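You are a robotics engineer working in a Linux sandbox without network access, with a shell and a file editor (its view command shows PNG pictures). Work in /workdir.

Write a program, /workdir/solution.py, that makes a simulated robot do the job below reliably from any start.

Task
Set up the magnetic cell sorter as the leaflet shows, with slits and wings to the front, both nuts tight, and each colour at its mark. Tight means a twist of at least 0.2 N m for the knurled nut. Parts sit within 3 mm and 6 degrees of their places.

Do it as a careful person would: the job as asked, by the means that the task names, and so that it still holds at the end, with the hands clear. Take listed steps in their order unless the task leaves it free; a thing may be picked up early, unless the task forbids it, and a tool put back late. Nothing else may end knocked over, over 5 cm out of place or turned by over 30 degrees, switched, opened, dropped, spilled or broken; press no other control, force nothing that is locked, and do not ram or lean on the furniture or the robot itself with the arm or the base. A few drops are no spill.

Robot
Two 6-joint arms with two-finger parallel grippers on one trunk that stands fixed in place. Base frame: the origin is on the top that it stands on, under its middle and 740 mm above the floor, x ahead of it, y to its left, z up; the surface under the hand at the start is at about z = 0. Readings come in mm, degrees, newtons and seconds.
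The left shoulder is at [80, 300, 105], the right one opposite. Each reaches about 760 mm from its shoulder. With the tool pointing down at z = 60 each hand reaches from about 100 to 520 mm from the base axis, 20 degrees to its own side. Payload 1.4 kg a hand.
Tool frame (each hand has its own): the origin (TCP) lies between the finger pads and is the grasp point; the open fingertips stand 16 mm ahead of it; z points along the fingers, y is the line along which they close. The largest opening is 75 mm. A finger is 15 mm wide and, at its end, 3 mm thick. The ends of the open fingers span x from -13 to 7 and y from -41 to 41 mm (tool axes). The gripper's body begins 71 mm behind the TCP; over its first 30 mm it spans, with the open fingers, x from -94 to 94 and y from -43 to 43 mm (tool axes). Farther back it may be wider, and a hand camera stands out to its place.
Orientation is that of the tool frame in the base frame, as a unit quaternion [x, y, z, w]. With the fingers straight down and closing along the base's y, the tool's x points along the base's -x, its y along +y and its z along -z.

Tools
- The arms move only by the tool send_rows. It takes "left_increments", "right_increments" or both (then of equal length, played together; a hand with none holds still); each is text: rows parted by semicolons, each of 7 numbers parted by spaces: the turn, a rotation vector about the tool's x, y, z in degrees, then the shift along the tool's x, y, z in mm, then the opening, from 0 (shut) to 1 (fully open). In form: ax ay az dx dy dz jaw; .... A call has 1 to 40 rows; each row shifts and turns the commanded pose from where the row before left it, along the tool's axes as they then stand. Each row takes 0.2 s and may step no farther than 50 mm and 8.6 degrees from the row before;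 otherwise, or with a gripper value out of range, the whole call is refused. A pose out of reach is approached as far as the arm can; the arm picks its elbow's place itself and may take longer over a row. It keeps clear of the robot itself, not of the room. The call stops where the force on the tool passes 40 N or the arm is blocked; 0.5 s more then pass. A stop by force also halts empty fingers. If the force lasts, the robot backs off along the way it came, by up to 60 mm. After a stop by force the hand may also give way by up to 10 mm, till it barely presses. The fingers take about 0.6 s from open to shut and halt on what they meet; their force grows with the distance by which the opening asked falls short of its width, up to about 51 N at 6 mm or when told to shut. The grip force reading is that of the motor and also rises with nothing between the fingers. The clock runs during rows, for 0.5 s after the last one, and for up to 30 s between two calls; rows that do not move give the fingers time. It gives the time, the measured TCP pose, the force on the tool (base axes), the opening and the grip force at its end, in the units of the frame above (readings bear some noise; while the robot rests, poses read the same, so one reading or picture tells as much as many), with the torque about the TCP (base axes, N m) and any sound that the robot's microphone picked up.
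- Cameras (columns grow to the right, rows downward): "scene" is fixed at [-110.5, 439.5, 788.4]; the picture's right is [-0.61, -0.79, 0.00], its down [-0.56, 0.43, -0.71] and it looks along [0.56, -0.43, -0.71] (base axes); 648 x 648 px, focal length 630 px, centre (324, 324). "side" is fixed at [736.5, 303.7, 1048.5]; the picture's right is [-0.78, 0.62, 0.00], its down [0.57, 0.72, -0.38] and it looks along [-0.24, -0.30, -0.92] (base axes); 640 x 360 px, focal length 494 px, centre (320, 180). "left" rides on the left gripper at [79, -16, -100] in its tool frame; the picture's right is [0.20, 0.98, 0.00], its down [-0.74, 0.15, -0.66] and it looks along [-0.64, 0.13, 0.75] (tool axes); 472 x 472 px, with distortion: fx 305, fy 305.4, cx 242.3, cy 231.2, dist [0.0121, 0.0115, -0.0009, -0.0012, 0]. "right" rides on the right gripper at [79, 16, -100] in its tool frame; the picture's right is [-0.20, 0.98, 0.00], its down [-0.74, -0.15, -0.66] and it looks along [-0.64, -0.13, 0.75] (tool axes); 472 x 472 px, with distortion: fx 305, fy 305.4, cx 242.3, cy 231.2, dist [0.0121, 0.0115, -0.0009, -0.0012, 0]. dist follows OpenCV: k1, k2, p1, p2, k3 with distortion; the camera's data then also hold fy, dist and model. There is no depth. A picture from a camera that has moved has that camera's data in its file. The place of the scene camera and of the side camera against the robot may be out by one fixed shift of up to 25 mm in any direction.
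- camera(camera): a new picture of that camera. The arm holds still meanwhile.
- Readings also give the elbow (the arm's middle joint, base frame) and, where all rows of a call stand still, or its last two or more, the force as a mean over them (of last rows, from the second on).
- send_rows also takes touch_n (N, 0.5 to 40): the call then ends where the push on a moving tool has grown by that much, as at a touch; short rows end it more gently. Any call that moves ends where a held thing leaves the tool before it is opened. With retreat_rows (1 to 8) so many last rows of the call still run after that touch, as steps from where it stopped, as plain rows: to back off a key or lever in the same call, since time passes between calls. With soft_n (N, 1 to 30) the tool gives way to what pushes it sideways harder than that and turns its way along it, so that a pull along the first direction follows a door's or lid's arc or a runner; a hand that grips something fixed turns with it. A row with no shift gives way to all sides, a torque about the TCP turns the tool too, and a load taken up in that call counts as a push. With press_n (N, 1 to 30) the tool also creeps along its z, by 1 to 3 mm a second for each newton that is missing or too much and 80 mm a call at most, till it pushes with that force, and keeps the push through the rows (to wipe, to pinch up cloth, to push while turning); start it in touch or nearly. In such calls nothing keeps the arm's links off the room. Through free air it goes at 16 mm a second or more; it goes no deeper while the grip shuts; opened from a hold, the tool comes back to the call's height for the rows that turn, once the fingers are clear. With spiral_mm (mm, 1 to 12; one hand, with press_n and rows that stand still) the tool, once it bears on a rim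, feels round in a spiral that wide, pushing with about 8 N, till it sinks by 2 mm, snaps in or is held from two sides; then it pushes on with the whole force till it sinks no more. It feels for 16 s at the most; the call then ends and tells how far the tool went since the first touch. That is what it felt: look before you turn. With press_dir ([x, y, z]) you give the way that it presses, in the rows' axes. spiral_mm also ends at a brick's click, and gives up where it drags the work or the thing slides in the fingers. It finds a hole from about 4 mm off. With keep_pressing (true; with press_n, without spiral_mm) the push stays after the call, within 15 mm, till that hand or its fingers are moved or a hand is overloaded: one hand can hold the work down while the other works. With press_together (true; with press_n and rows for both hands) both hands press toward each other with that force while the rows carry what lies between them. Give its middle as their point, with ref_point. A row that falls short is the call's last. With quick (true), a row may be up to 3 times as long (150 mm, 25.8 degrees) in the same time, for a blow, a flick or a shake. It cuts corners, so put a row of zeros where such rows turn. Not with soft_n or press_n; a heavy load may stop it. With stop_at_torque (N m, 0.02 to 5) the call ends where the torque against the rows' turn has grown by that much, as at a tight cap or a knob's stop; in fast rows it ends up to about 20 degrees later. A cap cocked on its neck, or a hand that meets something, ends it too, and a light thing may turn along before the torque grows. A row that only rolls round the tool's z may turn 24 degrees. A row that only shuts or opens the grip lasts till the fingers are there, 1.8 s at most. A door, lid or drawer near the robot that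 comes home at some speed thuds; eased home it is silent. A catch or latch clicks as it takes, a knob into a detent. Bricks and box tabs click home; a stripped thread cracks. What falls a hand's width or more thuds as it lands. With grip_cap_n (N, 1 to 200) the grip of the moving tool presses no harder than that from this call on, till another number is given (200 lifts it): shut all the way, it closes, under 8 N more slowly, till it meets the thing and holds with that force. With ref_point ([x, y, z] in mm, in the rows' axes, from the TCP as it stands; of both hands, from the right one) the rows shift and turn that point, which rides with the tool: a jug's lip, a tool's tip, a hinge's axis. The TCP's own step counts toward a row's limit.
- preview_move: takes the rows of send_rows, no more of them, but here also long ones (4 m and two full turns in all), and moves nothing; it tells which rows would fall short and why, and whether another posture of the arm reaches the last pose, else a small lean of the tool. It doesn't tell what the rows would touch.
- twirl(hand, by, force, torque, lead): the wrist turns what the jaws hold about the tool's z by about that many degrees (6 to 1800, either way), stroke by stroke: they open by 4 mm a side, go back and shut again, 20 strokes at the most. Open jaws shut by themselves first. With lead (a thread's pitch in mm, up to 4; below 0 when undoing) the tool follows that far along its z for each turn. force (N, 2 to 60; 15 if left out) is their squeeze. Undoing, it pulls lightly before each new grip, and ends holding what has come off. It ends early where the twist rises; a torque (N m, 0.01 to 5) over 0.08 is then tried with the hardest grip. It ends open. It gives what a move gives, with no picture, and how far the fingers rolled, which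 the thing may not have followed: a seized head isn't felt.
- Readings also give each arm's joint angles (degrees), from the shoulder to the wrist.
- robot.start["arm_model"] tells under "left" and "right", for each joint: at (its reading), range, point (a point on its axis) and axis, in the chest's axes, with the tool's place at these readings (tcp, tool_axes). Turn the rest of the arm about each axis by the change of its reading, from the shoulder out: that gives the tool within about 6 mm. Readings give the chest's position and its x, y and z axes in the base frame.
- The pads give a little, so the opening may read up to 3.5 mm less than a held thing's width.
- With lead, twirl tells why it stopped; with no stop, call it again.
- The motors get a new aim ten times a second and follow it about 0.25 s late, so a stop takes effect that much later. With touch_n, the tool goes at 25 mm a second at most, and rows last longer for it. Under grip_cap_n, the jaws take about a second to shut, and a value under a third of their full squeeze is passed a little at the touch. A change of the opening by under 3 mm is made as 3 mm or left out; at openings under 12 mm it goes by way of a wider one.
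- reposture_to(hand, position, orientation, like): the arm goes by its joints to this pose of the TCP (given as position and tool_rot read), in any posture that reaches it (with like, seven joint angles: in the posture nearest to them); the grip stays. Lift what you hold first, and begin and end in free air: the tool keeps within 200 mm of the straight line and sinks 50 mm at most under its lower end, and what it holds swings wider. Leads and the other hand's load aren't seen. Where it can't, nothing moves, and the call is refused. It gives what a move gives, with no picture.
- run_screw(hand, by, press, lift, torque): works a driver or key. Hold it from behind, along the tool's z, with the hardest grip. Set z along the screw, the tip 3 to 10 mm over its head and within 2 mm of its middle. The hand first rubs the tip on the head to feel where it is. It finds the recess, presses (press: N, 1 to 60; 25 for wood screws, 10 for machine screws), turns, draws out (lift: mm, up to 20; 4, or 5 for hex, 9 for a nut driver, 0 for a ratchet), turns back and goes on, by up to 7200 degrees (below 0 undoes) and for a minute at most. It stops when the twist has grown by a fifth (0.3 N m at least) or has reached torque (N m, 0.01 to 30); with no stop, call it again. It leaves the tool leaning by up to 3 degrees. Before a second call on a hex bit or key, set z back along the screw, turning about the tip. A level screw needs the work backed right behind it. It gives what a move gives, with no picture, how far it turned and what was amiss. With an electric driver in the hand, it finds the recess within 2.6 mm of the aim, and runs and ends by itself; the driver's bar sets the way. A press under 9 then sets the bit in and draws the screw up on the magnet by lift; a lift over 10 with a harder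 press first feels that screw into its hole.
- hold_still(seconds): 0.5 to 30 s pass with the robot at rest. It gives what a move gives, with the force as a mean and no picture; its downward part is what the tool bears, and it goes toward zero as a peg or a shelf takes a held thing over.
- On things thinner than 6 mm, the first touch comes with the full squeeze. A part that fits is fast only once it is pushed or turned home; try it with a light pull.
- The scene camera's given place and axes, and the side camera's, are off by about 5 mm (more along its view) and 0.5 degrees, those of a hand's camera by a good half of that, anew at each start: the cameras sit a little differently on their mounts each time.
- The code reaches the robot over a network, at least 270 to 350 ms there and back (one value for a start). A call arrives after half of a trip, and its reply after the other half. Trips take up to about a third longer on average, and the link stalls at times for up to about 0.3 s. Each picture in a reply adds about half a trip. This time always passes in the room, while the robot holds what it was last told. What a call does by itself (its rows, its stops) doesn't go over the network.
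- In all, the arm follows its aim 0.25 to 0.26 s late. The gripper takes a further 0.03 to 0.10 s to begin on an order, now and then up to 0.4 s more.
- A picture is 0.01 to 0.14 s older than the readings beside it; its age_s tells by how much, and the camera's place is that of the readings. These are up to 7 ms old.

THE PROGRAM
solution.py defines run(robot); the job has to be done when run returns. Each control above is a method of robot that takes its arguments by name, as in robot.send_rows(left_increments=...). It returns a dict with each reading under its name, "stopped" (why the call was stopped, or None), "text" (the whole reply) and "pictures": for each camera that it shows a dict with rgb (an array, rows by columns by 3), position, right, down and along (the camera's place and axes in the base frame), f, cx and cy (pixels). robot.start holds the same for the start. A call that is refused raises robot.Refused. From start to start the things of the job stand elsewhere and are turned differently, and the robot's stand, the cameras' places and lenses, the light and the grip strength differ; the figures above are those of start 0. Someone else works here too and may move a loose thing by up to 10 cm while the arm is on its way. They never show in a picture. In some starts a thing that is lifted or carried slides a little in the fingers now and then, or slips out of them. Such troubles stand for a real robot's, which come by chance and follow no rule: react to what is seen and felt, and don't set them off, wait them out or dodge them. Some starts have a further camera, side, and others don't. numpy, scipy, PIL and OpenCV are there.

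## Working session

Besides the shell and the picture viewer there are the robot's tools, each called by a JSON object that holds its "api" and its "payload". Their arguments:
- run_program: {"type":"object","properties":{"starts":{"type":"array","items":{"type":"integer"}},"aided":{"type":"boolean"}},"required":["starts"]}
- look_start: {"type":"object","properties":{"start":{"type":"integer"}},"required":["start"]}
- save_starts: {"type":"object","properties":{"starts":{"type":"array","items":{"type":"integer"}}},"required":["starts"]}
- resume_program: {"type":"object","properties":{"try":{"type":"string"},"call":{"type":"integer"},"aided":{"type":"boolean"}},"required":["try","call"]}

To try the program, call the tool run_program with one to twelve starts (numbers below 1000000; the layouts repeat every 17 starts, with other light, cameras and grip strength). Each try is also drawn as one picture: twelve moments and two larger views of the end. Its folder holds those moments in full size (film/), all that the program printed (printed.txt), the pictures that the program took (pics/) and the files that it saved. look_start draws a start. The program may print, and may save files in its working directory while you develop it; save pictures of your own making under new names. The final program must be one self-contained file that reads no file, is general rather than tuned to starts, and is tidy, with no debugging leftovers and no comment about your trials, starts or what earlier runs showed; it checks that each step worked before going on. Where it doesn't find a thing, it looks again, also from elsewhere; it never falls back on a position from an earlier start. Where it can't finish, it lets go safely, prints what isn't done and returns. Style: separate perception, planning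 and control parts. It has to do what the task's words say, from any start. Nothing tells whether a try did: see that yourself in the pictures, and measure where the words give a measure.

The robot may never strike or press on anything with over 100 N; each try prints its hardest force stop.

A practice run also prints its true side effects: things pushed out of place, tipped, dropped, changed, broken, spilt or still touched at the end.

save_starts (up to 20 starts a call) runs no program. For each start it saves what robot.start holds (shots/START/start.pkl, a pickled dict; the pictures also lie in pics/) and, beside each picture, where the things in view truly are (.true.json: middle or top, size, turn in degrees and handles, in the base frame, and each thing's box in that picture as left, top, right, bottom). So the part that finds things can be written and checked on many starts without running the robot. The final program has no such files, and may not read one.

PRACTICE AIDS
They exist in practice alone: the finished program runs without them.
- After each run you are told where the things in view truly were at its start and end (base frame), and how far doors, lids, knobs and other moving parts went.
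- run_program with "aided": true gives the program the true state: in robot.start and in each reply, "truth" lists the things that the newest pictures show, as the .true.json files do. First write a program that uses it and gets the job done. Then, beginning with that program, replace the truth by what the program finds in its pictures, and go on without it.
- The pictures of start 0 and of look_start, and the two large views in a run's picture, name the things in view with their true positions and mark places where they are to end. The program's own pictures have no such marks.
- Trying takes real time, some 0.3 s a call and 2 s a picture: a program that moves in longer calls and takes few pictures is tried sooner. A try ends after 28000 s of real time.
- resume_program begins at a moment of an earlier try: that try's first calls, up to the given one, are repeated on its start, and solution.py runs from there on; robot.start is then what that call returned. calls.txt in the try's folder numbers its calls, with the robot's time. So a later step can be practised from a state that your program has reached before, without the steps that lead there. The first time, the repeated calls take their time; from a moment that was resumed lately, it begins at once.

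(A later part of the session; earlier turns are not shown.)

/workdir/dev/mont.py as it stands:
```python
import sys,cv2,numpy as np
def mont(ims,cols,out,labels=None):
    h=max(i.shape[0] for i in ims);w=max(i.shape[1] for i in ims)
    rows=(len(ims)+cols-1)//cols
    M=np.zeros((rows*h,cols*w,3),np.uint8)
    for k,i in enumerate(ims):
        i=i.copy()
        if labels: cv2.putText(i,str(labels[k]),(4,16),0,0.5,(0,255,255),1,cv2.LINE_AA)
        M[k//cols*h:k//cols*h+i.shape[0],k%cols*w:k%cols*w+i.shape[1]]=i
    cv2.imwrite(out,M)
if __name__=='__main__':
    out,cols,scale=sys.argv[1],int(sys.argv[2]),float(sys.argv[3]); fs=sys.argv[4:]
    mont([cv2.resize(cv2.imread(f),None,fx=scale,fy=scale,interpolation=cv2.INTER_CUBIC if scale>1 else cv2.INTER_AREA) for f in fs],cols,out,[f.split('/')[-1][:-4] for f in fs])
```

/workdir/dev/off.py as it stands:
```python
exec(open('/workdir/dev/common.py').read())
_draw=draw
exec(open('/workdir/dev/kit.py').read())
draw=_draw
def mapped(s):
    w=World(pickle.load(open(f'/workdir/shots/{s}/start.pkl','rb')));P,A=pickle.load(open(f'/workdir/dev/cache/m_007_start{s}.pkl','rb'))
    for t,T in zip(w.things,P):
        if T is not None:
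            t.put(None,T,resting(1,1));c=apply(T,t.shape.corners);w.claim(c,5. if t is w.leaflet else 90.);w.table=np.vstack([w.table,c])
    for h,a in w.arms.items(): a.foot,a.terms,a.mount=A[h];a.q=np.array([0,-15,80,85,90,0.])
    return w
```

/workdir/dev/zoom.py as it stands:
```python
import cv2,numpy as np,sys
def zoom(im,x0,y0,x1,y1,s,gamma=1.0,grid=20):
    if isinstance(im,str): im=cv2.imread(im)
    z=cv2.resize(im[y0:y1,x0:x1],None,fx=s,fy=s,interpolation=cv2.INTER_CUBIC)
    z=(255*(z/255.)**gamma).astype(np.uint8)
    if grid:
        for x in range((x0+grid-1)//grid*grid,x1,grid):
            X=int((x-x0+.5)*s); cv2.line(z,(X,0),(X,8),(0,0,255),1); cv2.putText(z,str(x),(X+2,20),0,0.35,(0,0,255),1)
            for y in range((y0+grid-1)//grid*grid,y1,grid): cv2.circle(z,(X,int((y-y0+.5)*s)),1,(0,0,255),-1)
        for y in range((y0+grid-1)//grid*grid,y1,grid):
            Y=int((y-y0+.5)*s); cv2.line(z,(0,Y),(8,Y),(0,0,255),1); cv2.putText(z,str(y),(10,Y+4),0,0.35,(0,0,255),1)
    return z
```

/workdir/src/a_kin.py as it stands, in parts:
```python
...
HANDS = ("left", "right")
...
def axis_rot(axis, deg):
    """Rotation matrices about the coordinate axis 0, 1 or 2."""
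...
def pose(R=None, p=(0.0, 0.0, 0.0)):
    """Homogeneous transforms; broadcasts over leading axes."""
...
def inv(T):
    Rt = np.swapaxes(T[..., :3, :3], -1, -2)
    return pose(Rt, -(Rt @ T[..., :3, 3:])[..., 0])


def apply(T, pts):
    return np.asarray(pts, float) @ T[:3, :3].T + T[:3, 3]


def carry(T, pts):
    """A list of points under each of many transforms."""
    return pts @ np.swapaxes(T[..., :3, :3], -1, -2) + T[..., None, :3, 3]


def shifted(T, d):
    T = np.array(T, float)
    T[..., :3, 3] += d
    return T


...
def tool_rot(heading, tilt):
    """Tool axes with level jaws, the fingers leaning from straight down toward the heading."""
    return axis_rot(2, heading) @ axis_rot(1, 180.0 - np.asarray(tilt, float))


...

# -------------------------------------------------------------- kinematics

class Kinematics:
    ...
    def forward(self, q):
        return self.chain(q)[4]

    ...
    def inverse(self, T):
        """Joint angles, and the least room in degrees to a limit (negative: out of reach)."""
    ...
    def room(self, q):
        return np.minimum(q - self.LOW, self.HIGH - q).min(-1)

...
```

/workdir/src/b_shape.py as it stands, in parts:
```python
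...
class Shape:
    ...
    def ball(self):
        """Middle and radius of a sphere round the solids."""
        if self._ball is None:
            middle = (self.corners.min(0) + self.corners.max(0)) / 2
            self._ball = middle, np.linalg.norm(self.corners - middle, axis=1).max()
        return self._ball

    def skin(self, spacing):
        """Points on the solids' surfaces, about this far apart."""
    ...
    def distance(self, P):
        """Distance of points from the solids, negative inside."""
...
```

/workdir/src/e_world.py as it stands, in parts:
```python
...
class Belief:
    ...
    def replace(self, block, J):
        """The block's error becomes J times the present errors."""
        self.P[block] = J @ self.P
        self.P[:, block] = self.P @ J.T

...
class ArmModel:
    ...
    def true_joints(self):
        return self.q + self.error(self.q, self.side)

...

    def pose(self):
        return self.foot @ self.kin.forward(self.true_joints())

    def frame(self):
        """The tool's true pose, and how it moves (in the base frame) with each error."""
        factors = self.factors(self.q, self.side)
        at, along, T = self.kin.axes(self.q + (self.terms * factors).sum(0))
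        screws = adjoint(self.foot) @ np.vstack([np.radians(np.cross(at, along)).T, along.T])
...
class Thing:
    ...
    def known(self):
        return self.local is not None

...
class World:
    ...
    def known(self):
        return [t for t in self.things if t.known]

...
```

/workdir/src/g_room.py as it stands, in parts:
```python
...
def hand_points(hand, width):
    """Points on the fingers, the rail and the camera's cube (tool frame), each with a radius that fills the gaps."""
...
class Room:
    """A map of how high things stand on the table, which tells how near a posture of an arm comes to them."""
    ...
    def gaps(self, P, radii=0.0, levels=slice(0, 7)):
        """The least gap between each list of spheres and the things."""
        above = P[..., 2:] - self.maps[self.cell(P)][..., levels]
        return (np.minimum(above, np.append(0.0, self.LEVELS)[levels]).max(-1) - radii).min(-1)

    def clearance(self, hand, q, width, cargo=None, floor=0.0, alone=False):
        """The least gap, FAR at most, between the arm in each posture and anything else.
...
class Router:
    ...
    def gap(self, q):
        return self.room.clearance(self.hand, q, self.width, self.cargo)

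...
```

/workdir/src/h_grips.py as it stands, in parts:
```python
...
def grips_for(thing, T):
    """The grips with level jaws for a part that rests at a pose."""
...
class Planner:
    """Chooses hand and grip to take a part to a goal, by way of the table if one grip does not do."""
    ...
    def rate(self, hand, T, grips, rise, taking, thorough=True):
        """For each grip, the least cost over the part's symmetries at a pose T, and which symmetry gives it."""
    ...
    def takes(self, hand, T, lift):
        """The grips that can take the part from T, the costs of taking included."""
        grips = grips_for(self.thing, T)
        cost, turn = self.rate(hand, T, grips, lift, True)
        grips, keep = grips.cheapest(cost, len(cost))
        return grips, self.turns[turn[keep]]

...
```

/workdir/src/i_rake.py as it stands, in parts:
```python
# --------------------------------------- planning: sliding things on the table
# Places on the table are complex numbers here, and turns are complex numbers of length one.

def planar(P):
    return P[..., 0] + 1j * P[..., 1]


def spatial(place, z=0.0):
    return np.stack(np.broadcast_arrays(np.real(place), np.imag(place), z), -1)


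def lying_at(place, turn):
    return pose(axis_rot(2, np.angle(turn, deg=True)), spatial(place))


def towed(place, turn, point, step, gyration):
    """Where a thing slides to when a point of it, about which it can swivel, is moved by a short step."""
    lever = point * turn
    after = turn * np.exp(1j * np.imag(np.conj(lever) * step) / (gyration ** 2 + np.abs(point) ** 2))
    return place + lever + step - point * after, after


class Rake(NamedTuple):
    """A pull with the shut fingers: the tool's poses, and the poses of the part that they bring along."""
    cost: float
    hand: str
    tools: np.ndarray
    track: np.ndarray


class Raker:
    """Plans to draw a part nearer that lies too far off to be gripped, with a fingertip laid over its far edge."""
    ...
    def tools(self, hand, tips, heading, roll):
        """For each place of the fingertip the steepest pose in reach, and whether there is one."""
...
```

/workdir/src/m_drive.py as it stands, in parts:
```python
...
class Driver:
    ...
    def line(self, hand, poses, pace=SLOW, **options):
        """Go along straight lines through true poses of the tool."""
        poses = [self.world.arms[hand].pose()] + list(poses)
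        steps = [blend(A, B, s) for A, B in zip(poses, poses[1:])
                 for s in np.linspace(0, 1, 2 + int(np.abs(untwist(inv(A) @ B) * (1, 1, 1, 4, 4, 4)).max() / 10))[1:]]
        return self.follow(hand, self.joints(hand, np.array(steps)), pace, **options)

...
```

```bash
cd /workdir; cat dev/layouts.py dev/common.py dev/cache.py; ls dev/cache shots runs; ls *.png dev/*.png 2>/dev/null
```

```text
import json,glob,numpy as np,cv2,pickle,sys
sys.path.insert(0,'/workdir/dev')
from mont import mont
def things(s):
    out=[]
    for f in glob.glob(f'/workdir/shots/{s}/pics/*.true.json'):
        for t in json.load(open(f))['things']:
            if not any(o['name']==t['name'] and np.hypot(*(np.array(o['centre'])-t['centre'])[:2])<3 for o in out): out.append(t)
    return out
if __name__=='__main__':
    ims=[]
    for s in range(17):
        k=0.36;im=np.full((450,330,3),235,np.uint8)
        px=lambda x,y:(int(165-y*k*1+ -40+40),int(400-x*k*1))
        im=np.full((380,450,3),235,np.uint8)
        px=lambda x,y:(int(210-y*k),int(340-x*k))
        for sy in (300,-300):
            cv2.circle(im,px(60,sy),12,(0,0,0),1)
            for r,c in((460,(200,200,200)),(660,(170,170,255))): cv2.circle(im,px(60,sy),int(r*k),c,1)
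        cv2.circle(im,px(0,0),int(55*k),(0,0,0),1)
        col={'sorter stand':(60,60,60),'collecting rack':(0,0,220),'magnet bar':(160,40,130),'collecting tube':(0,150,0),'separation column':(200,120,0),'cell strainer':(0,160,255),'knurled nut':(0,90,130)}
        for t in things(s):
            x,y,_=t['centre'];a=np.radians(t['yaw']);w,h=t['size'][:2]
            R=np.array([[np.cos(a),-np.sin(a)],[np.sin(a),np.cos(a)]])
            P=[px(*(R@(i*w/2,j*h/2)+(x,y))) for i,j in((-1,-1),(1,-1),(1,1),(-1,1))]
            cv2.fillConvexPoly(im,np.array(P),col[t['name']])
            if t['name'] in('sorter stand','magnet bar'): cv2.line(im,P[0],P[1],(0,255,255),2)
        ims.append(im)
    mont(ims[:9],3,'/workdir/v/lay1.png',range(9));mont(ims[9:],3,'/workdir/v/lay2.png',range(9,17))
import sys,pickle,json,os,glob
for f in sorted(glob.glob('/workdir/src/[a-y]_*.py')): exec(compile(open(f).read(),f,'exec'))
import time
np.set_printoptions(precision=2,suppress=True,linewidth=200)
sys.path.insert(0,'/workdir/dev')
from mont import mont
from zoom import zoom
from layouts import things as true_things
def reading(r,h): return pose(Rot.from_quat(r[h+'_tool_rot']).as_matrix(), r[h+'_position'])
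FLAT=lambda s,a:(s,s,0.1,0.05,0.05,a)
def load_run(run):
    """world + views replayed from a Dev log"""
    L=pickle.load(open(f'/workdir/runs/{run}/log.pkl','rb'))
    if isinstance(L,list) or 'start' not in L:
        L=dict(L) if isinstance(L,dict) else dict(log=L); L['start']=pickle.load(open(f"/workdir/shots/{run.split('start')[1]}/start.pkl",'rb'))
    w=World(L['start']);V=[w.view(n,d) for n,d in L['start']['pictures'].items()];k=0
    for e in L['log']:
        for h,T,r in (L['moves'][k:e['nmove']] if 'nmove' in e else [(h,None,e['state']) for h in HANDS]):
            a=w.arms[h];q=a.kin.inverse(read_pose(r,h))[0];a.moved(q,a.side_after([q]));a.width=r[h+'_gripper_width']
        k=e.get('nmove',0);V.append(w.view(e['cam'],e['pic']))
    return w,V
def truth_init(w,s,sig=0.6):
    T=json.load(open(glob.glob(f'/workdir/shots/{s}/pics/*scene.true.json')[0]))['things']
    pool={'sorter stand':[w.stand],'collecting rack':[w.rack],'magnet bar':[w.bar],'collecting tube':list(w.tubes),'separation column':list(w.columns),'cell strainer':list(w.strainers),'knurled nut':list(w.nuts)}
    for t in T:
        o=pool[t['name']].pop(0)
        if t['tilt']: continue
        P=flat_pose(*t['centre'][:2],t['yaw'],t['foot_top_z'][0])
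        if o.kind=='column': P=P@pose(p=(0,5,0))
        o.put(None,P,(sig,sig,0.3 if o.kind in('tube','column') else .05,.05,.05,.4))
    c=np.array([t.pose()[:3,3] for t in w.tubes]).mean(0);w.tube_holder.put(None,flat_pose(*c[:2],yaw_of(w.tubes[0].pose())),FLAT(.6,.4))
    c=np.array([t.pose()[:3,3] for t in w.columns]).mean(0);w.column_holder.put(None,flat_pose(*c[:2],yaw_of(w.columns[0].pose())),FLAT(.6,.4))
def draw(w,v,s=2,crop=None,gamma=0.8,things=None,flip=False):
    w.recall(v);p=v.picture;im=np.clip(p.rgb[...,::-1],0,255).astype(np.uint8)
    x0,y0,x1,y1=crop or (0,0,*p.size);z=zoom(im,x0,y0,x1,y1,s,gamma,0);sc=w.screens(v)
    for t in things or w.known():
        A=inv(v.T)@t.pose();eye=inv(A)[:3,3];P=t.shape.outline(eye)[:,:3];X=apply(A,P)
        if not len(P): continue
        ok=w.clear(p,sc,X,t)&~t.shape.hides(eye,P,-.4)
        for u in p.project(X[ok]): cv2.circle(z,tuple(((u-(x0,y0)+.5)*s*16-8).astype(int)),12,(255,255,0) if t.kind!='column' else (255,0,255),-1,cv2.LINE_AA,4)
    return z[::-1,::-1].copy() if flip else z
def calibrated(run,reps=3):
    w,V=load_run(run);truth_init(w,run.split('start')[1])
    for rep in range(reps):
        for c in w.cameras.values(): c.forget()
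        for v in V:
            w.recall(v)
            for t in [w.stand,w.bar,w.rack]+w.strainers+w.nuts[:1]+w.tubes:
                if not t.known: continue
                f=w.fit(v,t,w.screens(v));big=t.shape.ball()[1]>60
                if f.count>(25 if big else 6) and f.quality>.6 and f.surprise<20 and (rep or big): w.accept(v,t,f)
            v.final=v.T
    return w,V
NAMES={'stand':'sorter stand','rack':'collecting rack','bar':'magnet bar','tube':'collecting tube','column':'separation column','strainer':'cell strainer','nut':'knurled nut'}
def gauge(w,T):
    a,b=[],[]
    for t in [w.stand,w.bar,w.rack]+w.strainers+w.tubes:
        C=[x for x in T if x['name']==NAMES[t.kind]]
        if t.known and C:
            c=apply(t.pose(),t.shape.ball()[0]*(0,0,1))[:2];x=min(C,key=lambda x:np.linalg.norm(c-x['centre'][:2]))
            if np.linalg.norm(c-x['centre'][:2])<20: a.append(c);b.append(x['centre'][:2])
    if len(a)<3: return np.eye(4)
    a,b=np.array(a),np.array(b);A,B=a-a.mean(0),b-b.mean(0);y=np.degrees(np.arctan2((A[:,0]*B[:,1]-A[:,1]*B[:,0]).sum(),(A*B).sum()))
    return flat_pose(*b.mean(0),y)@flat_pose(*-a.mean(0),0)
def compare(w,T):
    out=[];G=gauge(w,T)
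    for t in w.things:
        if not t.known: out.append('%s MISSING'%t.name);continue
        if t.kind not in NAMES: continue
        P=G@t.pose();h={'stand':77,'rack':18,'bar':15,'tube':37.5,'column':46.5,'strainer':14,'nut':8}[t.kind]
        c=apply(P,(0,-5*(t.kind=='column'),h));C=[x for x in T if x['name']==NAMES[t.kind]]
        if t.kind in('tube','strainer') and len(C)==4: C=[C[COLOURS.index(t.colour)]]
        if not C: continue
        x=min(C,key=lambda x:np.linalg.norm(c-x['centre']));e=c-x['centre']
        if t.kind=='nut' and np.linalg.norm(e)>20 and len(C)==1: out.append('nut2(%.0f,%.0f%s)'%(*c[:2],' LYING' if P[2,2]<.7 else ''));continue
        dy=wrap(yaw_of(P)-x['yaw']) if t.kind in('stand','bar','column') else wrap(2*(yaw_of(P)-x['yaw']))/2 if t.kind=='rack' else 0
        bad=np.linalg.norm(e)>3 or abs(dy)>2 or (P[2,2]<.7)!=(x['tilt']>45)
        if bad or P[2,2]<.7: out.append('%s%s(%.1f,%.1f,%.1f;%.1f)'%('BAD ' if bad else '',t.name,*e,dy))
    return ' '.join(out)
exec(open('/workdir/dev/common.py').read())
os.makedirs('/workdir/dev/cache',exist_ok=True)
for run in sys.argv[1:]:
    w,V=calibrated(run)
    for v in V: v.picture._slopes=v.picture._hsv=None; v.picture.rgb=v.picture.rgb.astype(np.float16)
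    pickle.dump((w,V),open(f'/workdir/dev/cache/{run}.pkl','wb'))
    print(run,*[untwist(inv(a.stated_mount)@a.mount) for a in w.arms.values()])
dev/cache:
004_start3.pkl
004_start8.pkl
005_start8.pkl
007_start0.pkl
007_start1.pkl
007_start10.pkl
007_start13.pkl
007_start2.pkl
007_start3.pkl
007_start4.pkl
007_start5.pkl
007_start6.pkl
007_start7.pkl
007_start8.pkl
007_start9.pkl
m_007_start0.pkl
m_007_start1.pkl
m_007_start10.pkl
m_007_start13.pkl
m_007_start2.pkl
m_007_start3.pkl
m_007_start4.pkl
m_007_start5.pkl
m_007_start6.pkl
m_007_start7.pkl
m_007_start8.pkl
m_007_start9.pkl

runs:
002_start3
003_start3
004_start3
004_start8
005_start8
006_start14
007_start0
007_start1
007_start10
007_start13
007_start2
007_start3
007_start4
007_start5
007_start6
007_start7
007_start8
007_start9
008_start0
009_start13
010_start13
011_start13
012_start13
013_start13
014_start13
015_start13
016_start13
017_start13
018_start13
019_start13

shots:
0
1
10
11
12
13
14
15
16
2
3
4
5
6
7
8
9
```

View /workdir/start0/pics/000_scene.png

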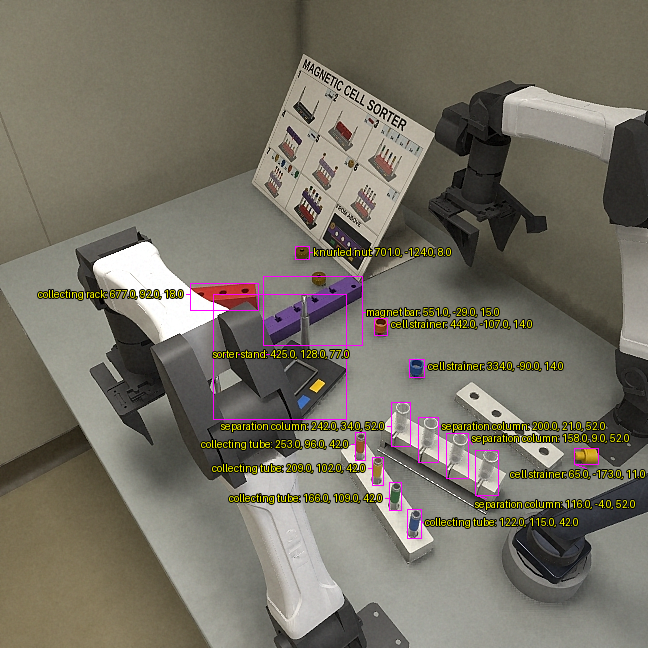

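```bash
cd /workdir; ls v | head -80; cat > dev/plan.py <<'EOF'
def plan_img(w,k=0.5,extra=(),arms=False):
    im=np.full((520,620,3),235,np.uint8);px=lambda p:(int(270-p[1]*k),int(470-p[0]*k))
    for sy in (300,-300):
        cv2.circle(im,px((60,sy)),12,(0,0,0),1)
        for r,c in((460,(200,200,200)),(660,(170,170,255))): cv2.circle(im,px((60,sy)),int(r*k),c,1)
    cv2.polylines(im,[np.array([px(p) for p in w.ground])],True,(0,160,0),1)
    tb=w.table[ConvexHull(w.table[:,:2]).vertices];cv2.polylines(im,[np.array([px(p) for p in tb])],True,(160,160,0),1)
    col={'stand':(60,60,60),'rack':(0,0,220),'bar':(160,40,130),'tube':(0,150,0),'column':(200,120,0),'strainer':(0,160,255),'nut':(0,90,130),'leaflet':(200,220,220)}
    def poly(shape,T,c,fill=True):
        P=cv2.convexHull(np.array([px(p) for p in apply(T,shape.corners)]))
        cv2.fillConvexPoly(im,P,c) if fill else cv2.polylines(im,[P],True,c,1)
        if shape.corners[:,0].max()>105 and shape.corners[:,0].max()<120:
            y=shape.corners[:,1].min();cv2.line(im,px(apply(T,(-100,y,0))),px(apply(T,(100,y,0))),(0,255,255),2 if fill else 1)
    for t in w.known(): poly(t.shape,t.pose(),col.get(t.kind,(255,255,255)))
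    for shape,T,c in extra: poly(shape,T,c,False)
    return im
EOF
cat > /tmp/a.py <<'EOF'
exec(open('/workdir/dev/off.py').read());exec(open('/workdir/dev/plan.py').read())
S=[0,1,2,3,4,5,6,7,8,9,10,13]
mont([plan_img(mapped(s)) for s in S[:6]],3,'/workdir/v/p1.png',S[:6]);mont([plan_img(mapped(s)) for s in S[6:]],3,'/workdir/v/p2.png',S[6:])
EOF
OMP_NUM_THREADS=1 python /tmp/a.py
```

```text
a.png
b.png
lay1.png
lay2.png
s_007_start0.png
s_007_start1.png
s_007_start10.png
s_007_start13.png
s_007_start2.png
s_007_start3.png
s_007_start4.png
s_007_start5.png
s_007_start6.png
s_007_start7.png
s_007_start8.png
s_007_start9.png
sc0.png
sc1.png
sc2.png
si0.png
si1.png
```

View /workdir/v/p1.png

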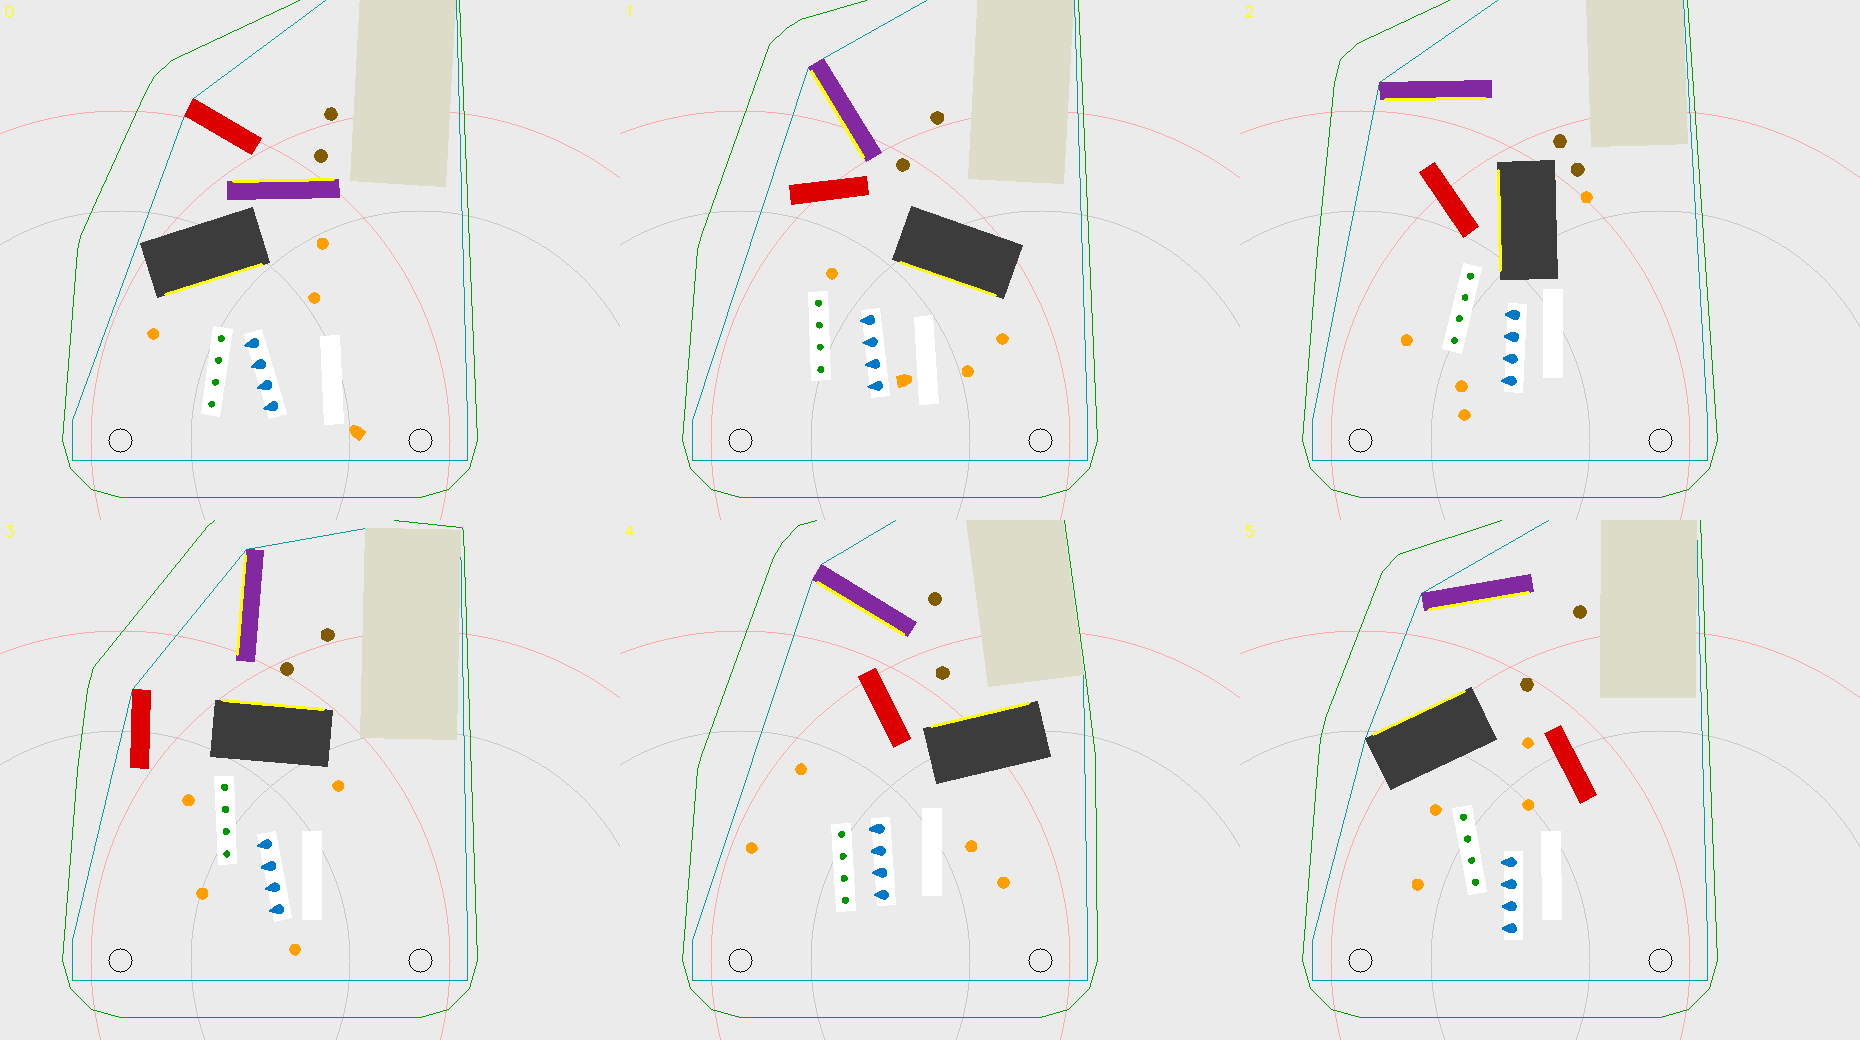

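View /workdir/v/p2.png

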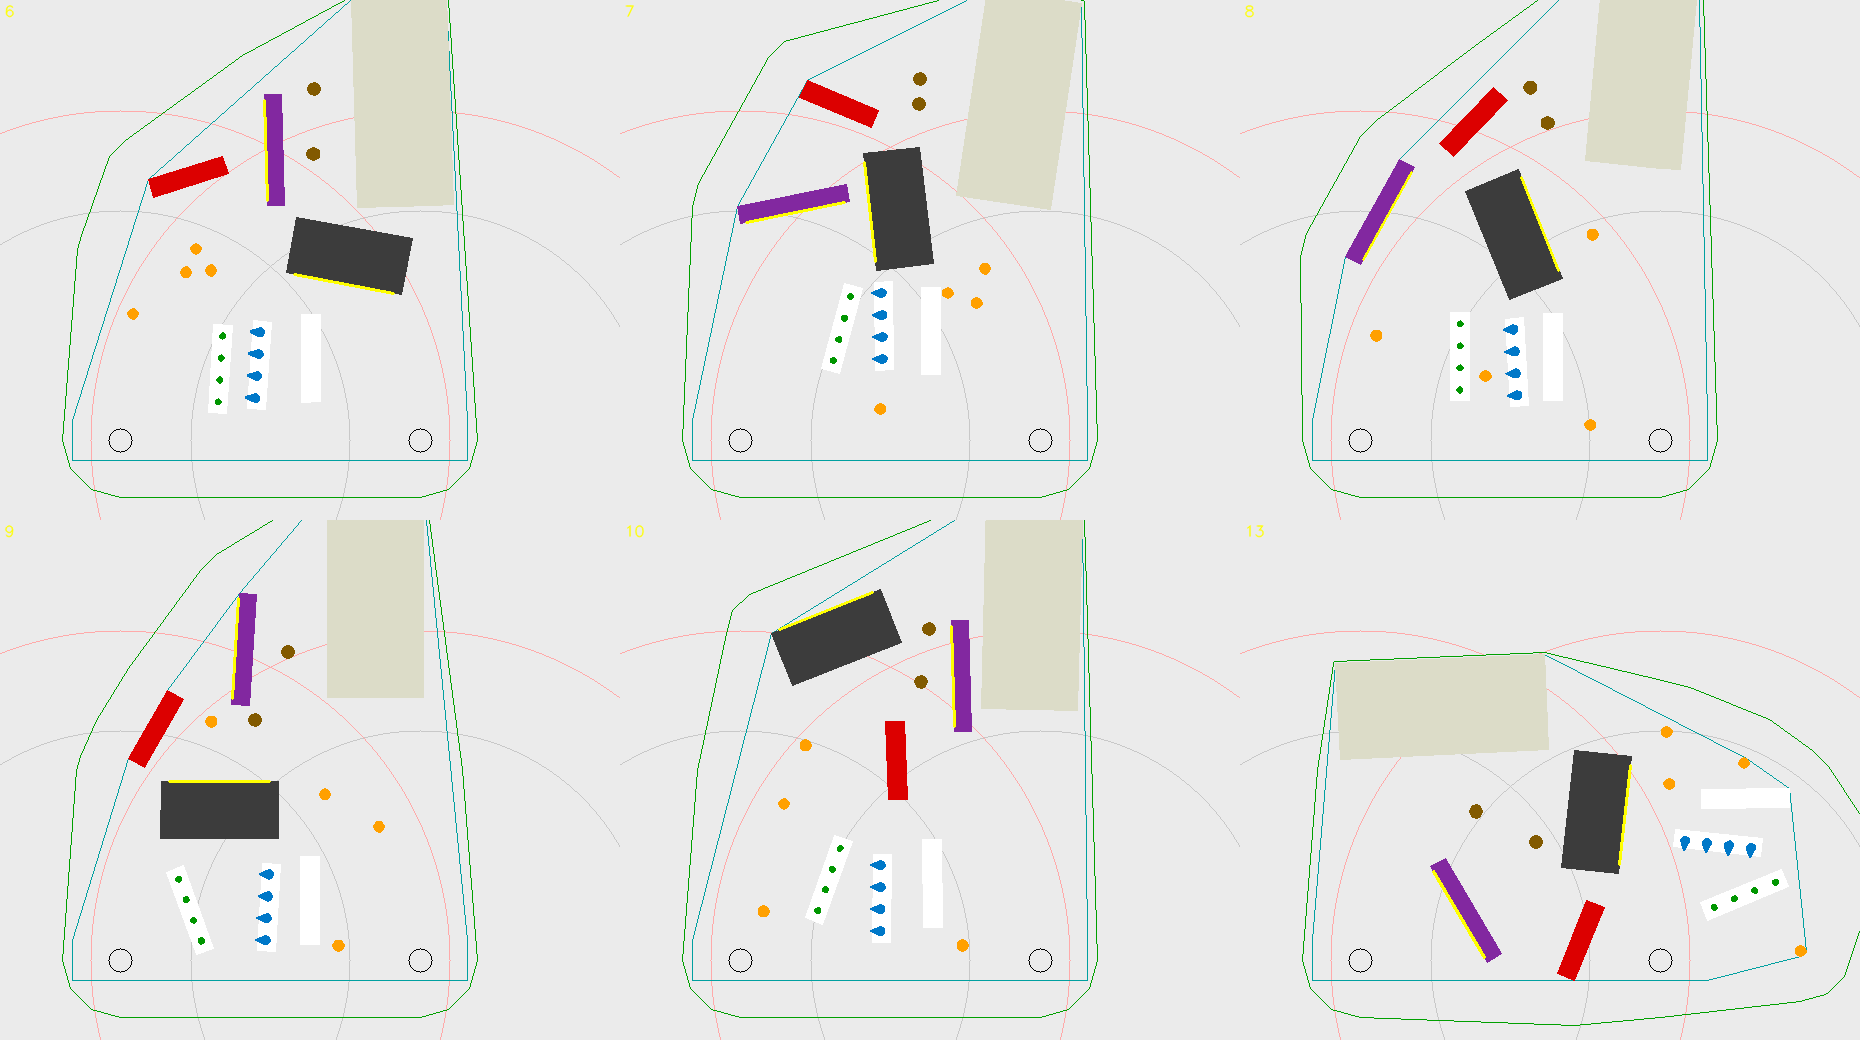

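```bash
cd /workdir; cat > /tmp/a.py <<'EOF'
exec(open('/workdir/dev/off.py').read())
for s in [0,1,3,4,5,6,7,8,10]:
    w=mapped(s)
    for t in w.nuts:
        p=t.pose()[:3,3];r={h:abs(planar(p-apply(a.foot,a.kin.root))) for h,a in w.arms.items()}
        if min(r.values())<650: continue
        R=Raker(w,t,[x for x in w.nuts+[w.bar,w.rack] if x is not t]);print(s,p,{h:round(x) for h,x in r.items()})
        for hand in HANDS:
          if r[hand]>770: continue
          for roll in (-90.,90.):
            arm=w.arms[hand];spot=R.middle;outward=np.exp(1j*np.angle(spot-planar(apply(arm.foot,arm.kin.root))));heading=outward*np.exp(.14j*np.sign(roll))
            along=np.arange(0,24,2.);T,ok=R.tools(hand,spot+along*heading,heading,roll)
            if not ok.any(): print('   ',hand,roll,'no reach');continue
            k=np.nonzero(ok)[0][-1];T,ok=R.tools(hand,spot+along[k]*heading-20*np.arange(6)*outward,heading,roll)
            q=arm.kin.inverse(inv(arm.foot)@T)[0];gap=R.room.clearance(hand,q,0.,floor=8.,alone=True)
            print('   ',hand,roll,'along',along[k],'tilt',np.degrees(np.arccos(-T[:,2,2])).round(),'gap',gap.round(),'q',q[0].round(),'low',carry(T,hand_points(hand,0)[0])[...,2].min(1).round())
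EOF
OMP_NUM_THREADS=1 python /tmp/a.py
```

```text
0 [ 711.43 -122.08    0.5 ] {'left': 773, 'right': 674}
    right -90.0 along 22.0 tilt [50. 44. 40. 36. 36. 36.] gap [-61. -58. -58. -63. -68. -64.] q [ 21.  67.  45.  20. 100. -81.] low [17. 17. 18. 18. 18. 18.]
    right 90.0 along 22.0 tilt [50. 44. 40. 36. 36. 36.] gap [ -86.  -85.  -88.  -91. -103. -115.] q [10. 67. 45. 20. 79. 81.] low [17. 17. 18. 18. 18. 18.]
1 [704.55 -94.85   0.32] {'left': 753, 'right': 675}
    left -90.0 along 2.0 tilt [66. 62. 56. 50. 44. 40.] gap [11. 20. 20. 20. 17.  9.] q [25. 83. 26.  7. 77. 85.] low [ 8. 14. 16. 17. 17. 17.]
    left 90.0 along 0.0 tilt [66. 62. 54. 48. 44. 38.] gap [-74. -58. -20. -16. -45. -32.] q [ 38.  81.  30.   5. 103. -83.] low [ 8. 14. 16. 17. 17. 17.]
    right -90.0 along 22.0 tilt [50. 44. 40. 36. 36. 36.] gap [-27. -24. -28. -33. -30. -25.] q [ 24.  67.  43.  21. 100. -81.] low [17. 17. 17. 17. 17. 17.]
    right 90.0 along 22.0 tilt [50. 44. 40. 36. 36. 36.] gap [-49. -48. -54. -57. -69. -85.] q [12. 67. 43. 21. 79. 81.] low [17. 17. 17. 17. 17. 17.]
3 [ 709.73 -115.32    0.95] {'left': 766, 'right': 674}
    left -90.0 no reach
    left 90.0 no reach
    right -90.0 along 22.0 tilt [50. 44. 40. 36. 36. 36.] gap [-14. -10. -10. -14. -25. -32.] q [ 22.  66.  45.  21. 100. -81.] low [17. 18. 18. 18. 18. 18.]
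    right 90.0 along 22.0 tilt [50. 44. 40. 36. 36. 36.] gap [-39. -40. -42. -44. -55. -66.] q [10. 66. 45. 20. 79. 81.] low [17. 18. 18. 18. 18. 18.]
4 [782.45 -89.77   0.09] {'left': 813, 'right': 752}
    right -90.0 along 2.0 tilt [66. 62. 54. 50. 44. 40.] gap [-18. -17.  -6.   2.   3.   4.] q [ 23.  82.  27.   6. 103. -84.] low [ 7. 14. 16. 16. 17. 17.]
    right 90.0 along 2.0 tilt [66. 62. 54. 50. 44. 40.] gap [-45. -44. -37. -34. -31. -28.] q [10. 82. 28.  6. 77. 84.] low [ 7. 14. 16. 16. 17. 17.]
5 [ 756.45 -140.45    0.7 ] {'left': 816, 'right': 717}
    right -90.0 along 22.0 tilt [64. 56. 50. 44. 40. 36.] gap [-88. -78. -72. -68. -67. -67.] q [ 19.  74.  41.   2. 102. -83.] low [11. 16. 17. 17. 18. 18.]
    right 90.0 along 22.0 tilt [64. 56. 50. 44. 40. 36.] gap [-114. -107. -105. -103. -104. -106.] q [ 7. 74. 42.  1. 77. 84.] low [11. 16. 17. 17. 18. 18.]
6 [762.36 -88.26  -0.25] {'left': 797, 'right': 735}
    right -90.0 along 20.0 tilt [66. 62. 54. 50. 44. 38.] gap [-31. -32. -21. -23. -17. -16.] q [ 23.  83.  27.   6. 103. -84.] low [ 7. 13. 16. 16. 16. 17.]
    right 90.0 along 20.0 tilt [66. 62. 54. 48. 44. 38.] gap [-57. -58. -52. -49. -52. -49.] q [11. 83. 27.  6. 77. 84.] low [ 7. 13. 16. 16. 16. 17.]
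7 [782.22 -60.17   0.5 ] {'left': 795, 'right': 759}
    right -90.0 no reach
    right 90.0 no reach
7 [732.52 -58.23   0.34] {'left': 750, 'right': 713}
    left -90.0 along 4.0 tilt [66. 62. 56. 50. 44. 40.] gap [-86.  -3.   3.  -1.  -1.  -3.] q [22. 82. 28.  6. 77. 84.] low [ 8. 14. 16. 17. 17. 17.]
    left 90.0 along 4.0 tilt [66. 62. 56. 50. 44. 40.] gap [ -42. -112.  -94. -118.  -79. -120.] q [ 35.  82.  27.   7. 103. -84.] low [ 8. 14. 16. 17. 17. 17.]
    right -90.0 along 22.0 tilt [62. 54. 50. 44. 40. 36.] gap [-100. -109.  -96.  -98.  -78.  -31.] q [ 26.  74.  41.   5. 102. -83.] low [14. 16. 17. 17. 17. 17.]
    right 90.0 along 22.0 tilt [62. 54. 50. 44. 40. 36.] gap [-69. -74. -51. -32. -39. -48.] q [13. 74. 41.  5. 77. 84.] low [14. 16. 17. 17. 17. 17.]
8 [764.74 -40.79  -0.19] {'left': 782, 'right': 742}
    right -90.0 along 12.0 tilt [66. 62. 56. 50. 44. 40.] gap [-0. -1. -1. -1. -1. -1.] q [ 27.  82.  28.   6. 103. -83.] low [ 7. 13. 16. 16. 17. 17.]
    right 90.0 along 12.0 tilt [66. 62. 54. 50. 44. 40.] gap [-10.  -8.  -5. -10. -12. -19.] q [14. 82. 28.  6. 77. 85.] low [ 7. 13. 16. 16. 17. 17.]
8 [694.02 -75.26   0.26] {'left': 736, 'right': 664}
    left -90.0 along 18.0 tilt [66. 62. 54. 50. 44. 40.] gap [-20. -16. -16. -16. -20. -55.] q [24. 82. 28.  6. 77. 85.] low [ 8. 14. 16. 17. 17. 17.]
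    left 90.0 along 18.0 tilt [66. 62. 54. 50. 44. 40.] gap [ 9.  9.  9.  3. -5. -5.] q [ 37.  81.  28.   6. 103. -83.] low [ 8. 14. 16. 17. 17. 17.]
    right -90.0 along 22.0 tilt [48. 42. 38. 36. 36. 36.] gap [-5. -4. -1.  3.  9. 20.] q [ 26.  65.  47.  23. 100. -80.] low [17. 17. 17. 17. 17. 17.]
    right 90.0 along 22.0 tilt [46. 42. 38. 36. 36. 36.] gap [-17. -23. -31. -41. -30.  -4.] q [14. 67. 41. 28. 80. 80.] low [17. 17. 17. 17. 17. 17.]
10 [721.6  -78.57   0.4 ] {'left': 763, 'right': 685}
    left -90.0 no reach
    left 90.0 no reach
    right -90.0 along 22.0 tilt [52. 46. 42. 38. 36. 36.] gap [9. 9. 9. 9. 8. 3.] q [ 25.  70.  41.  19. 101. -81.] low [16. 17. 17. 17. 17. 17.]
    right 90.0 along 22.0 tilt [52. 46. 42. 38. 36. 36.] gap [ 3.  3.  2. -1. -3. -8.] q [13. 70. 41. 19. 79. 81.] low [16. 17. 17. 17. 17. 17.]
```

```bash
cd /workdir; python - <<'EOF'
s=open('src/i_rake.py').read()
i=s.index('class Rake(NamedTuple)')
s=s[:i]+'''class Pull(NamedTuple):
    """A pull along the table: the tool's poses, and the poses of the part that they bring along."""
    cost: float
    hand: str
    gripped: bool
    tools: np.ndarray
    track: np.ndarray


class Raker:
    """Plans to draw a part nearer that lies too far off to be lifted: by its end, or with a fingertip on its top."""

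    TIP = np.array([(x, y, 15.3) for x in (5.8, -7.5) for y in (-3.0, 3.0)])
    STANCES = np.array(list(product((-30, -20, -12, 0, 12, 20, 30), (36, 42, 48, 53, 58, 62, 66),
                                    (-90, -70, -45, 0, 45, 70, 90))), float)
    STEP, STEPS, HOVER = 20.0, 10, 22.0

    def __init__(self, world, thing, room=None):
        self.world, self.thing, self.room = world, thing, room or Room(world, [thing])
        self.planner = Planner(world, thing, self.room, self.room)
        self.T = thing.pose()
        self.skin = apply(self.T, thing.shape.skin(10.0))
        self.top, self.middle = self.skin[:, 2].max(), planar(apply(self.T, thing.shape.ball()[0]))

    def gap(self, hand, tools, width):
        """The free room round the arm at poses of the tool; negative where they are out of reach."""
        arm = self.world.arms[hand]
        q, room = arm.kin.inverse(inv(arm.foot) @ tools)
        gap = np.full(room.shape, -1.0)
        if (room > 1.0).any():
            gap[room > 1.0] = self.room.clearance(hand, q[room > 1.0], width, floor=7.0, alone=True)
        return gap

    def touches(self, hand, spot):
        """(cost, tool pose, point of contact) for the shut fingers laid over the part's far edge at a spot."""
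        arm = self.world.arms[hand]
        outward = np.exp(1j * np.angle(spot - arm.root()))
        swerve, tilt, roll = self.STANCES.T
        R = tool_rot(np.angle(outward, deg=True) + swerve, tilt) @ axis_rot(2, roll)
        corners = carry(pose(R), self.TIP)
        weight = np.exp(corners[..., 2:].min(1, keepdims=True) - corners[..., 2:])
        tip = (weight * corners).sum(1) / weight.sum(1)
        along = np.arange(0.0, 250.0, 2.0)
        edge = along[self.thing.shape.distance(apply(inv(self.T), spatial(spot + along * outward, 0.7 * self.top))) < 1.0].max(initial=0)
        along = np.arange(edge + 5.0, -3.0, -3.0)[:12]
        tools = pose(R[:, None], spatial(spot + along * outward, self.top) - tip[:, None])
        reach = arm.kin.inverse(inv(arm.foot) @ tools)[1] > 1.5
        fit, farthest = np.flatnonzero(reach.any(1)), reach.argmax(1)
        tools, along = tools[fit, farthest[fit]], along[farthest[fit]]
        gap = np.minimum(self.gap(hand, tools, 0.0), self.gap(hand, shifted(tools, (0, 0, self.HOVER)), 0.0))
        cost = (0.25 * np.minimum(edge + 5.0 - along, 16.0) + 0.04 * tilt[fit] + (swerve[fit] / 30.0) ** 2
                + np.abs(np.sin(np.radians(2 * roll[fit]))))
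        return [(cost[k] + 25.0 / gap[k], tools[k], spot + min(along[k], edge) * outward) for k in np.flatnonzero(gap > 4.0)]

    def grips(self, hand):
        """(cost, tool pose, None) for grips on a long part."""
        grips, turns = Planner(self.world, self.thing, self.room, self.room).takes(hand, self.T, 5.0)
        return [(0.1 * cost, self.T @ turn @ grip, None) for cost, grip, turn in zip(grips.cost, grips.poses, turns)]

    def worth(self, poses):
        """How hard it is to grip the part at each of these poses."""
        grips, middle = grips_for(self.thing, self.T), planar(carry(poses, self.thing.shape.ball()[0][None])[:, 0])
        return np.min([np.minimum((self.planner.rate(hand, poses, grips, Planner.LIFT, True, False)[0] + grips.cost).min(-1), 14.0)
                       + 0.06 * np.maximum(np.abs(middle - arm.root()) - 590.0, 0) for hand, arm in self.world.arms.items()], 0)

    def pull(self, hand, cost, tool, contact, swerve):
        way = self.STEP * np.exp(1j * (np.angle(self.world.arms[hand].root() - planar(tool[:3, 3])) + np.radians(swerve)))
        tools = pose(tool[:3, :3], tool[:3, 3] + spatial(way * np.arange(self.STEPS)))
        states, shape = [(self.middle, 1.0 + 0j)], self.thing.shape
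        point = 0.0 if contact is None or self.thing.small else contact - self.middle
        for _ in tools[1:]:
            states.append(towed(*states[-1], point, way, 0.6 * shape.ball()[1]))
        moves = lying_at(*np.array(states).T) @ pose(p=-spatial(self.middle))
        swept = self.room.gaps(carry(moves, self.skin * (1, 1, 0)))
        gap = np.minimum.accumulate(self.gap(hand, tools, 0.0 if contact is not None else self.planner.handling.width + 20))
        count = int(np.cumprod((gap > 3.0) & (swept >= min(swept[0], 8.0))).sum())
        if count < 3:
            return None
        costs = self.worth(moves[2:count] @ self.T) + 0.15 * np.arange(2, count) + 15.0 / gap[2:count]
        count = costs.argmin() + 3
        return Pull(cost + costs.min() + (swerve / 25.0) ** 2, hand, contact is None, tools[:count], moves[:count] @ self.T)

    def holds(self):
        """(hand, cost, tool pose, point of contact) for the best few ways to get hold of the part."""
        half = 0.0 if self.thing.small else self.thing.shape.corners[:, 0].max() - 14.0
        spots = self.middle + planar(self.T[:3, 0]) * np.unique(half * np.linspace(-1, 1, 5))
        found = []
        for hand in HANDS:
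            for some in [self.touches(hand, spot) for spot in spots] + ([] if self.thing.small else [self.grips(hand)]):
                found += [(hand, *hold) for hold in sorted(some, key=lambda hold: hold[0])[:(12 if self.thing.small else 4):3]]
        return found

    def best(self):
        """The best pull, or None."""
        pulls = [self.pull(*hold, swerve) for hold in self.holds() for swerve in (0.0, -22.0, 22.0)]
        return min((pull for pull in pulls if pull), key=lambda pull: pull.cost, default=None)
'''
open('src/i_rake.py','w').write(s)
s=open('src/e_world.py').read()
s=s.replace('''    def pose(self):
        return self.foot @ self.kin.forward(self.true_joints())
''','''    def pose(self):
        return self.foot @ self.kin.forward(self.true_joints())

    def root(self):
        """Where the arm's upright axis stands on the table."""
        return planar(apply(self.foot, self.kin.root))
''')
open('src/e_world.py','w').write(s)
s=open('src/i_rake.py').read()
a=s.index('def planar');b=s.index('def towed')
geo=s[a:b];s=s[:a]+s[b:]
s=s.replace("# Places on the table are complex numbers here, and turns are complex numbers of length one.\n","")
open('src/i_rake.py','w').write(s)
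k=open('src/a_kin.py').read()
geo=geo.replace('def planar(P):\n','def planar(P):\n    """Places on the table are also written as complex numbers, and turns as those of length one."""\n')
k=k.replace('# -------------------------------------------------------------- kinematics',geo+'# -------------------------------------------------------------- kinematics')
open('src/a_kin.py','w').write(k)
EOF
cat > /tmp/a.py <<'EOF'
exec(open('/workdir/dev/off.py').read())
def d(w,t,without):
    p=Raker(w,t,Room(w,[t]+without)).best()
    if p is None: return '-'
    T=p.tools[0];q=w.arms[p.hand].kin.inverse(inv(w.arms[p.hand].foot)@T)[0]
    return '%s%s %.1f n%d t%.0f j6 %.0f'%(p.hand[0],'G' if p.gripped else '',p.cost,len(p.tools),np.degrees(np.arccos(-T[2,2])),q[5])
for s in [0,1,2,3,4,5,6,7,8,9,10]:
    w=mapped(s);L=w.nuts+[w.bar,w.rack]
    for t in L:
        p=t.pose()[:3,3];r={h:abs(planar(p)-a.root()) for h,a in w.arms.items()}
        if min(r.values())<630: continue
        t0=time.time();o=[x for x in L if x is not t]
        print(s,t.name,[round(x) for x in r.values()],'| now',d(w,t,[]),'| -parts',d(w,t,o),'| -stand',d(w,t,[w.stand]),'| -all',d(w,t,o+[w.stand]),'%.1fs'%(time.time()-t0))
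EOF
OMP_NUM_THREADS=1 python /tmp/a.py
```

```text
0 nut [773, 674] | now - | -parts r 11.7 n5 t58 j6 8 | -stand - | -all r 11.7 n5 t58 j6 8 0.3s
0 rack [655, 740] | now l 5.4 n8 t42 j6 -97 | -parts l 5.3 n6 t42 j6 98 | -stand l 5.4 n9 t42 j6 -97 | -all l 5.0 n7 t42 j6 87 2.9s
1 nut [753, 675] | now r 11.5 n4 t53 j6 52 | -parts l 8.9 n10 t66 j6 -94 | -stand r 9.8 n6 t53 j6 52 | -all l 7.4 n9 t66 j6 -94 0.5s
1 bar [689, 766] | now l 15.8 n3 t42 j6 87 | -parts l 5.2 n9 t36 j6 -98 | -stand l 15.8 n3 t42 j6 87 | -all rG 4.4 n10 t47 j6 -1 1.1s
2 nut [716, 630] | now - | -parts r 8.0 n3 t42 j6 53 | -stand l 5.3 n5 t58 j6 88 | -all r 5.0 n3 t42 j6 -68 0.6s
2 bar [712, 832] | now l 7.9 n10 t53 j6 88 | -parts l 6.1 n10 t53 j6 -96 | -stand l 7.9 n10 t53 j6 88 | -all l 6.1 n10 t53 j6 -96 1.0s
3 nut [665, 638] | now r 5.6 n3 t42 j6 -68 | -parts r 5.6 n3 t42 j6 -68 | -stand r 4.3 n4 t36 j6 -86 | -all r 4.3 n4 t36 j6 -86 0.8s
3 nut [766, 674] | now r 11.2 n4 t53 j6 67 | -parts r 11.2 n4 t53 j6 67 | -stand r 6.0 n6 t53 j6 0 | -all r 6.0 n6 t53 j6 0 0.4s
3 bar [749, 785] | now l 12.0 n5 t58 j6 80 | -parts l 12.0 n5 t58 j6 80 | -stand l 6.0 n10 t53 j6 88 | -all l 5.9 n10 t53 j6 88 0.9s
4 nut [813, 752] | now - | -parts - | -stand - | -all r 12.9 n10 t66 j6 86 0.2s
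4 bar [752, 799] | now l 13.1 n10 t66 j6 89 | -parts l 8.7 n10 t66 j6 -94 | -stand l 13.1 n10 t66 j6 89 | -all l 8.7 n10 t66 j6 -94 0.8s
5 nut [816, 717] | now - | -parts - | -stand - | -all - 0.2s
5 bar [760, 824] | now l 13.3 n10 t66 j6 -81 | -parts l 13.3 n10 t66 j6 -81 | -stand l 8.4 n10 t66 j6 -94 | -all l 8.4 n10 t66 j6 -94 0.7s
6 nut [797, 735] | now - | -parts r 30.5 n3 t66 j6 106 | -stand - | -all r 10.5 n9 t66 j6 106 0.2s
6 bar [652, 651] | now l 4.5 n5 t36 j6 0 | -parts l 4.5 n5 t36 j6 0 | -stand rG 2.6 n5 t47 j6 22 | -all rG 2.6 n5 t47 j6 22 2.4s
7 nut [795, 759] | now - | -parts - | -stand - | -all r 31.9 n5 t66 j6 106 0.2s
7 nut [750, 713] | now - | -parts - | -stand r 9.0 n8 t58 j6 110 | -all l 7.8 n10 t66 j6 -94 0.5s
7 rack [688, 780] | now l 6.5 n8 t53 j6 88 | -parts l 5.8 n8 t48 j6 -97 | -stand l 6.5 n8 t53 j6 88 | -all l 5.6 n8 t48 j6 -97 3.0s
8 nut [782, 742] | now - | -parts r 14.8 n5 t62 j6 108 | -stand - | -all r 8.5 n10 t62 j6 96 0.3s
8 nut [736, 664] | now r 6.4 n4 t53 j6 0 | -parts r 6.4 n4 t53 j6 0 | -stand r 6.0 n5 t53 j6 0 | -all l 5.9 n8 t62 j6 89 0.8s
8 rack [674, 729] | now lG 3.2 n6 t44 j6 -23 | -parts lG 2.5 n6 t44 j6 -23 | -stand lG 3.2 n6 t44 j6 -23 | -all lG 2.2 n6 t47 j6 -21 4.0s
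9 nut [701, 659] | now r 6.0 n5 t53 j6 0 | -parts l 5.5 n7 t53 j6 -87 | -stand r 6.0 n5 t53 j6 0 | -all r 6.0 n5 t53 j6 0 0.9s
9 bar [669, 703] | now lG 5.5 n3 t44 j6 16 | -parts lG 5.0 n4 t47 j6 15 | -stand lG 5.5 n3 t44 j6 16 | -all lG 5.0 n4 t47 j6 15 2.0s
10 nut [763, 685] | now r 10.7 n4 t48 j6 -87 | -parts r 6.5 n7 t48 j6 97 | -stand r 10.7 n4 t48 j6 -87 | -all r 6.5 n7 t48 j6 97 0.6s
```

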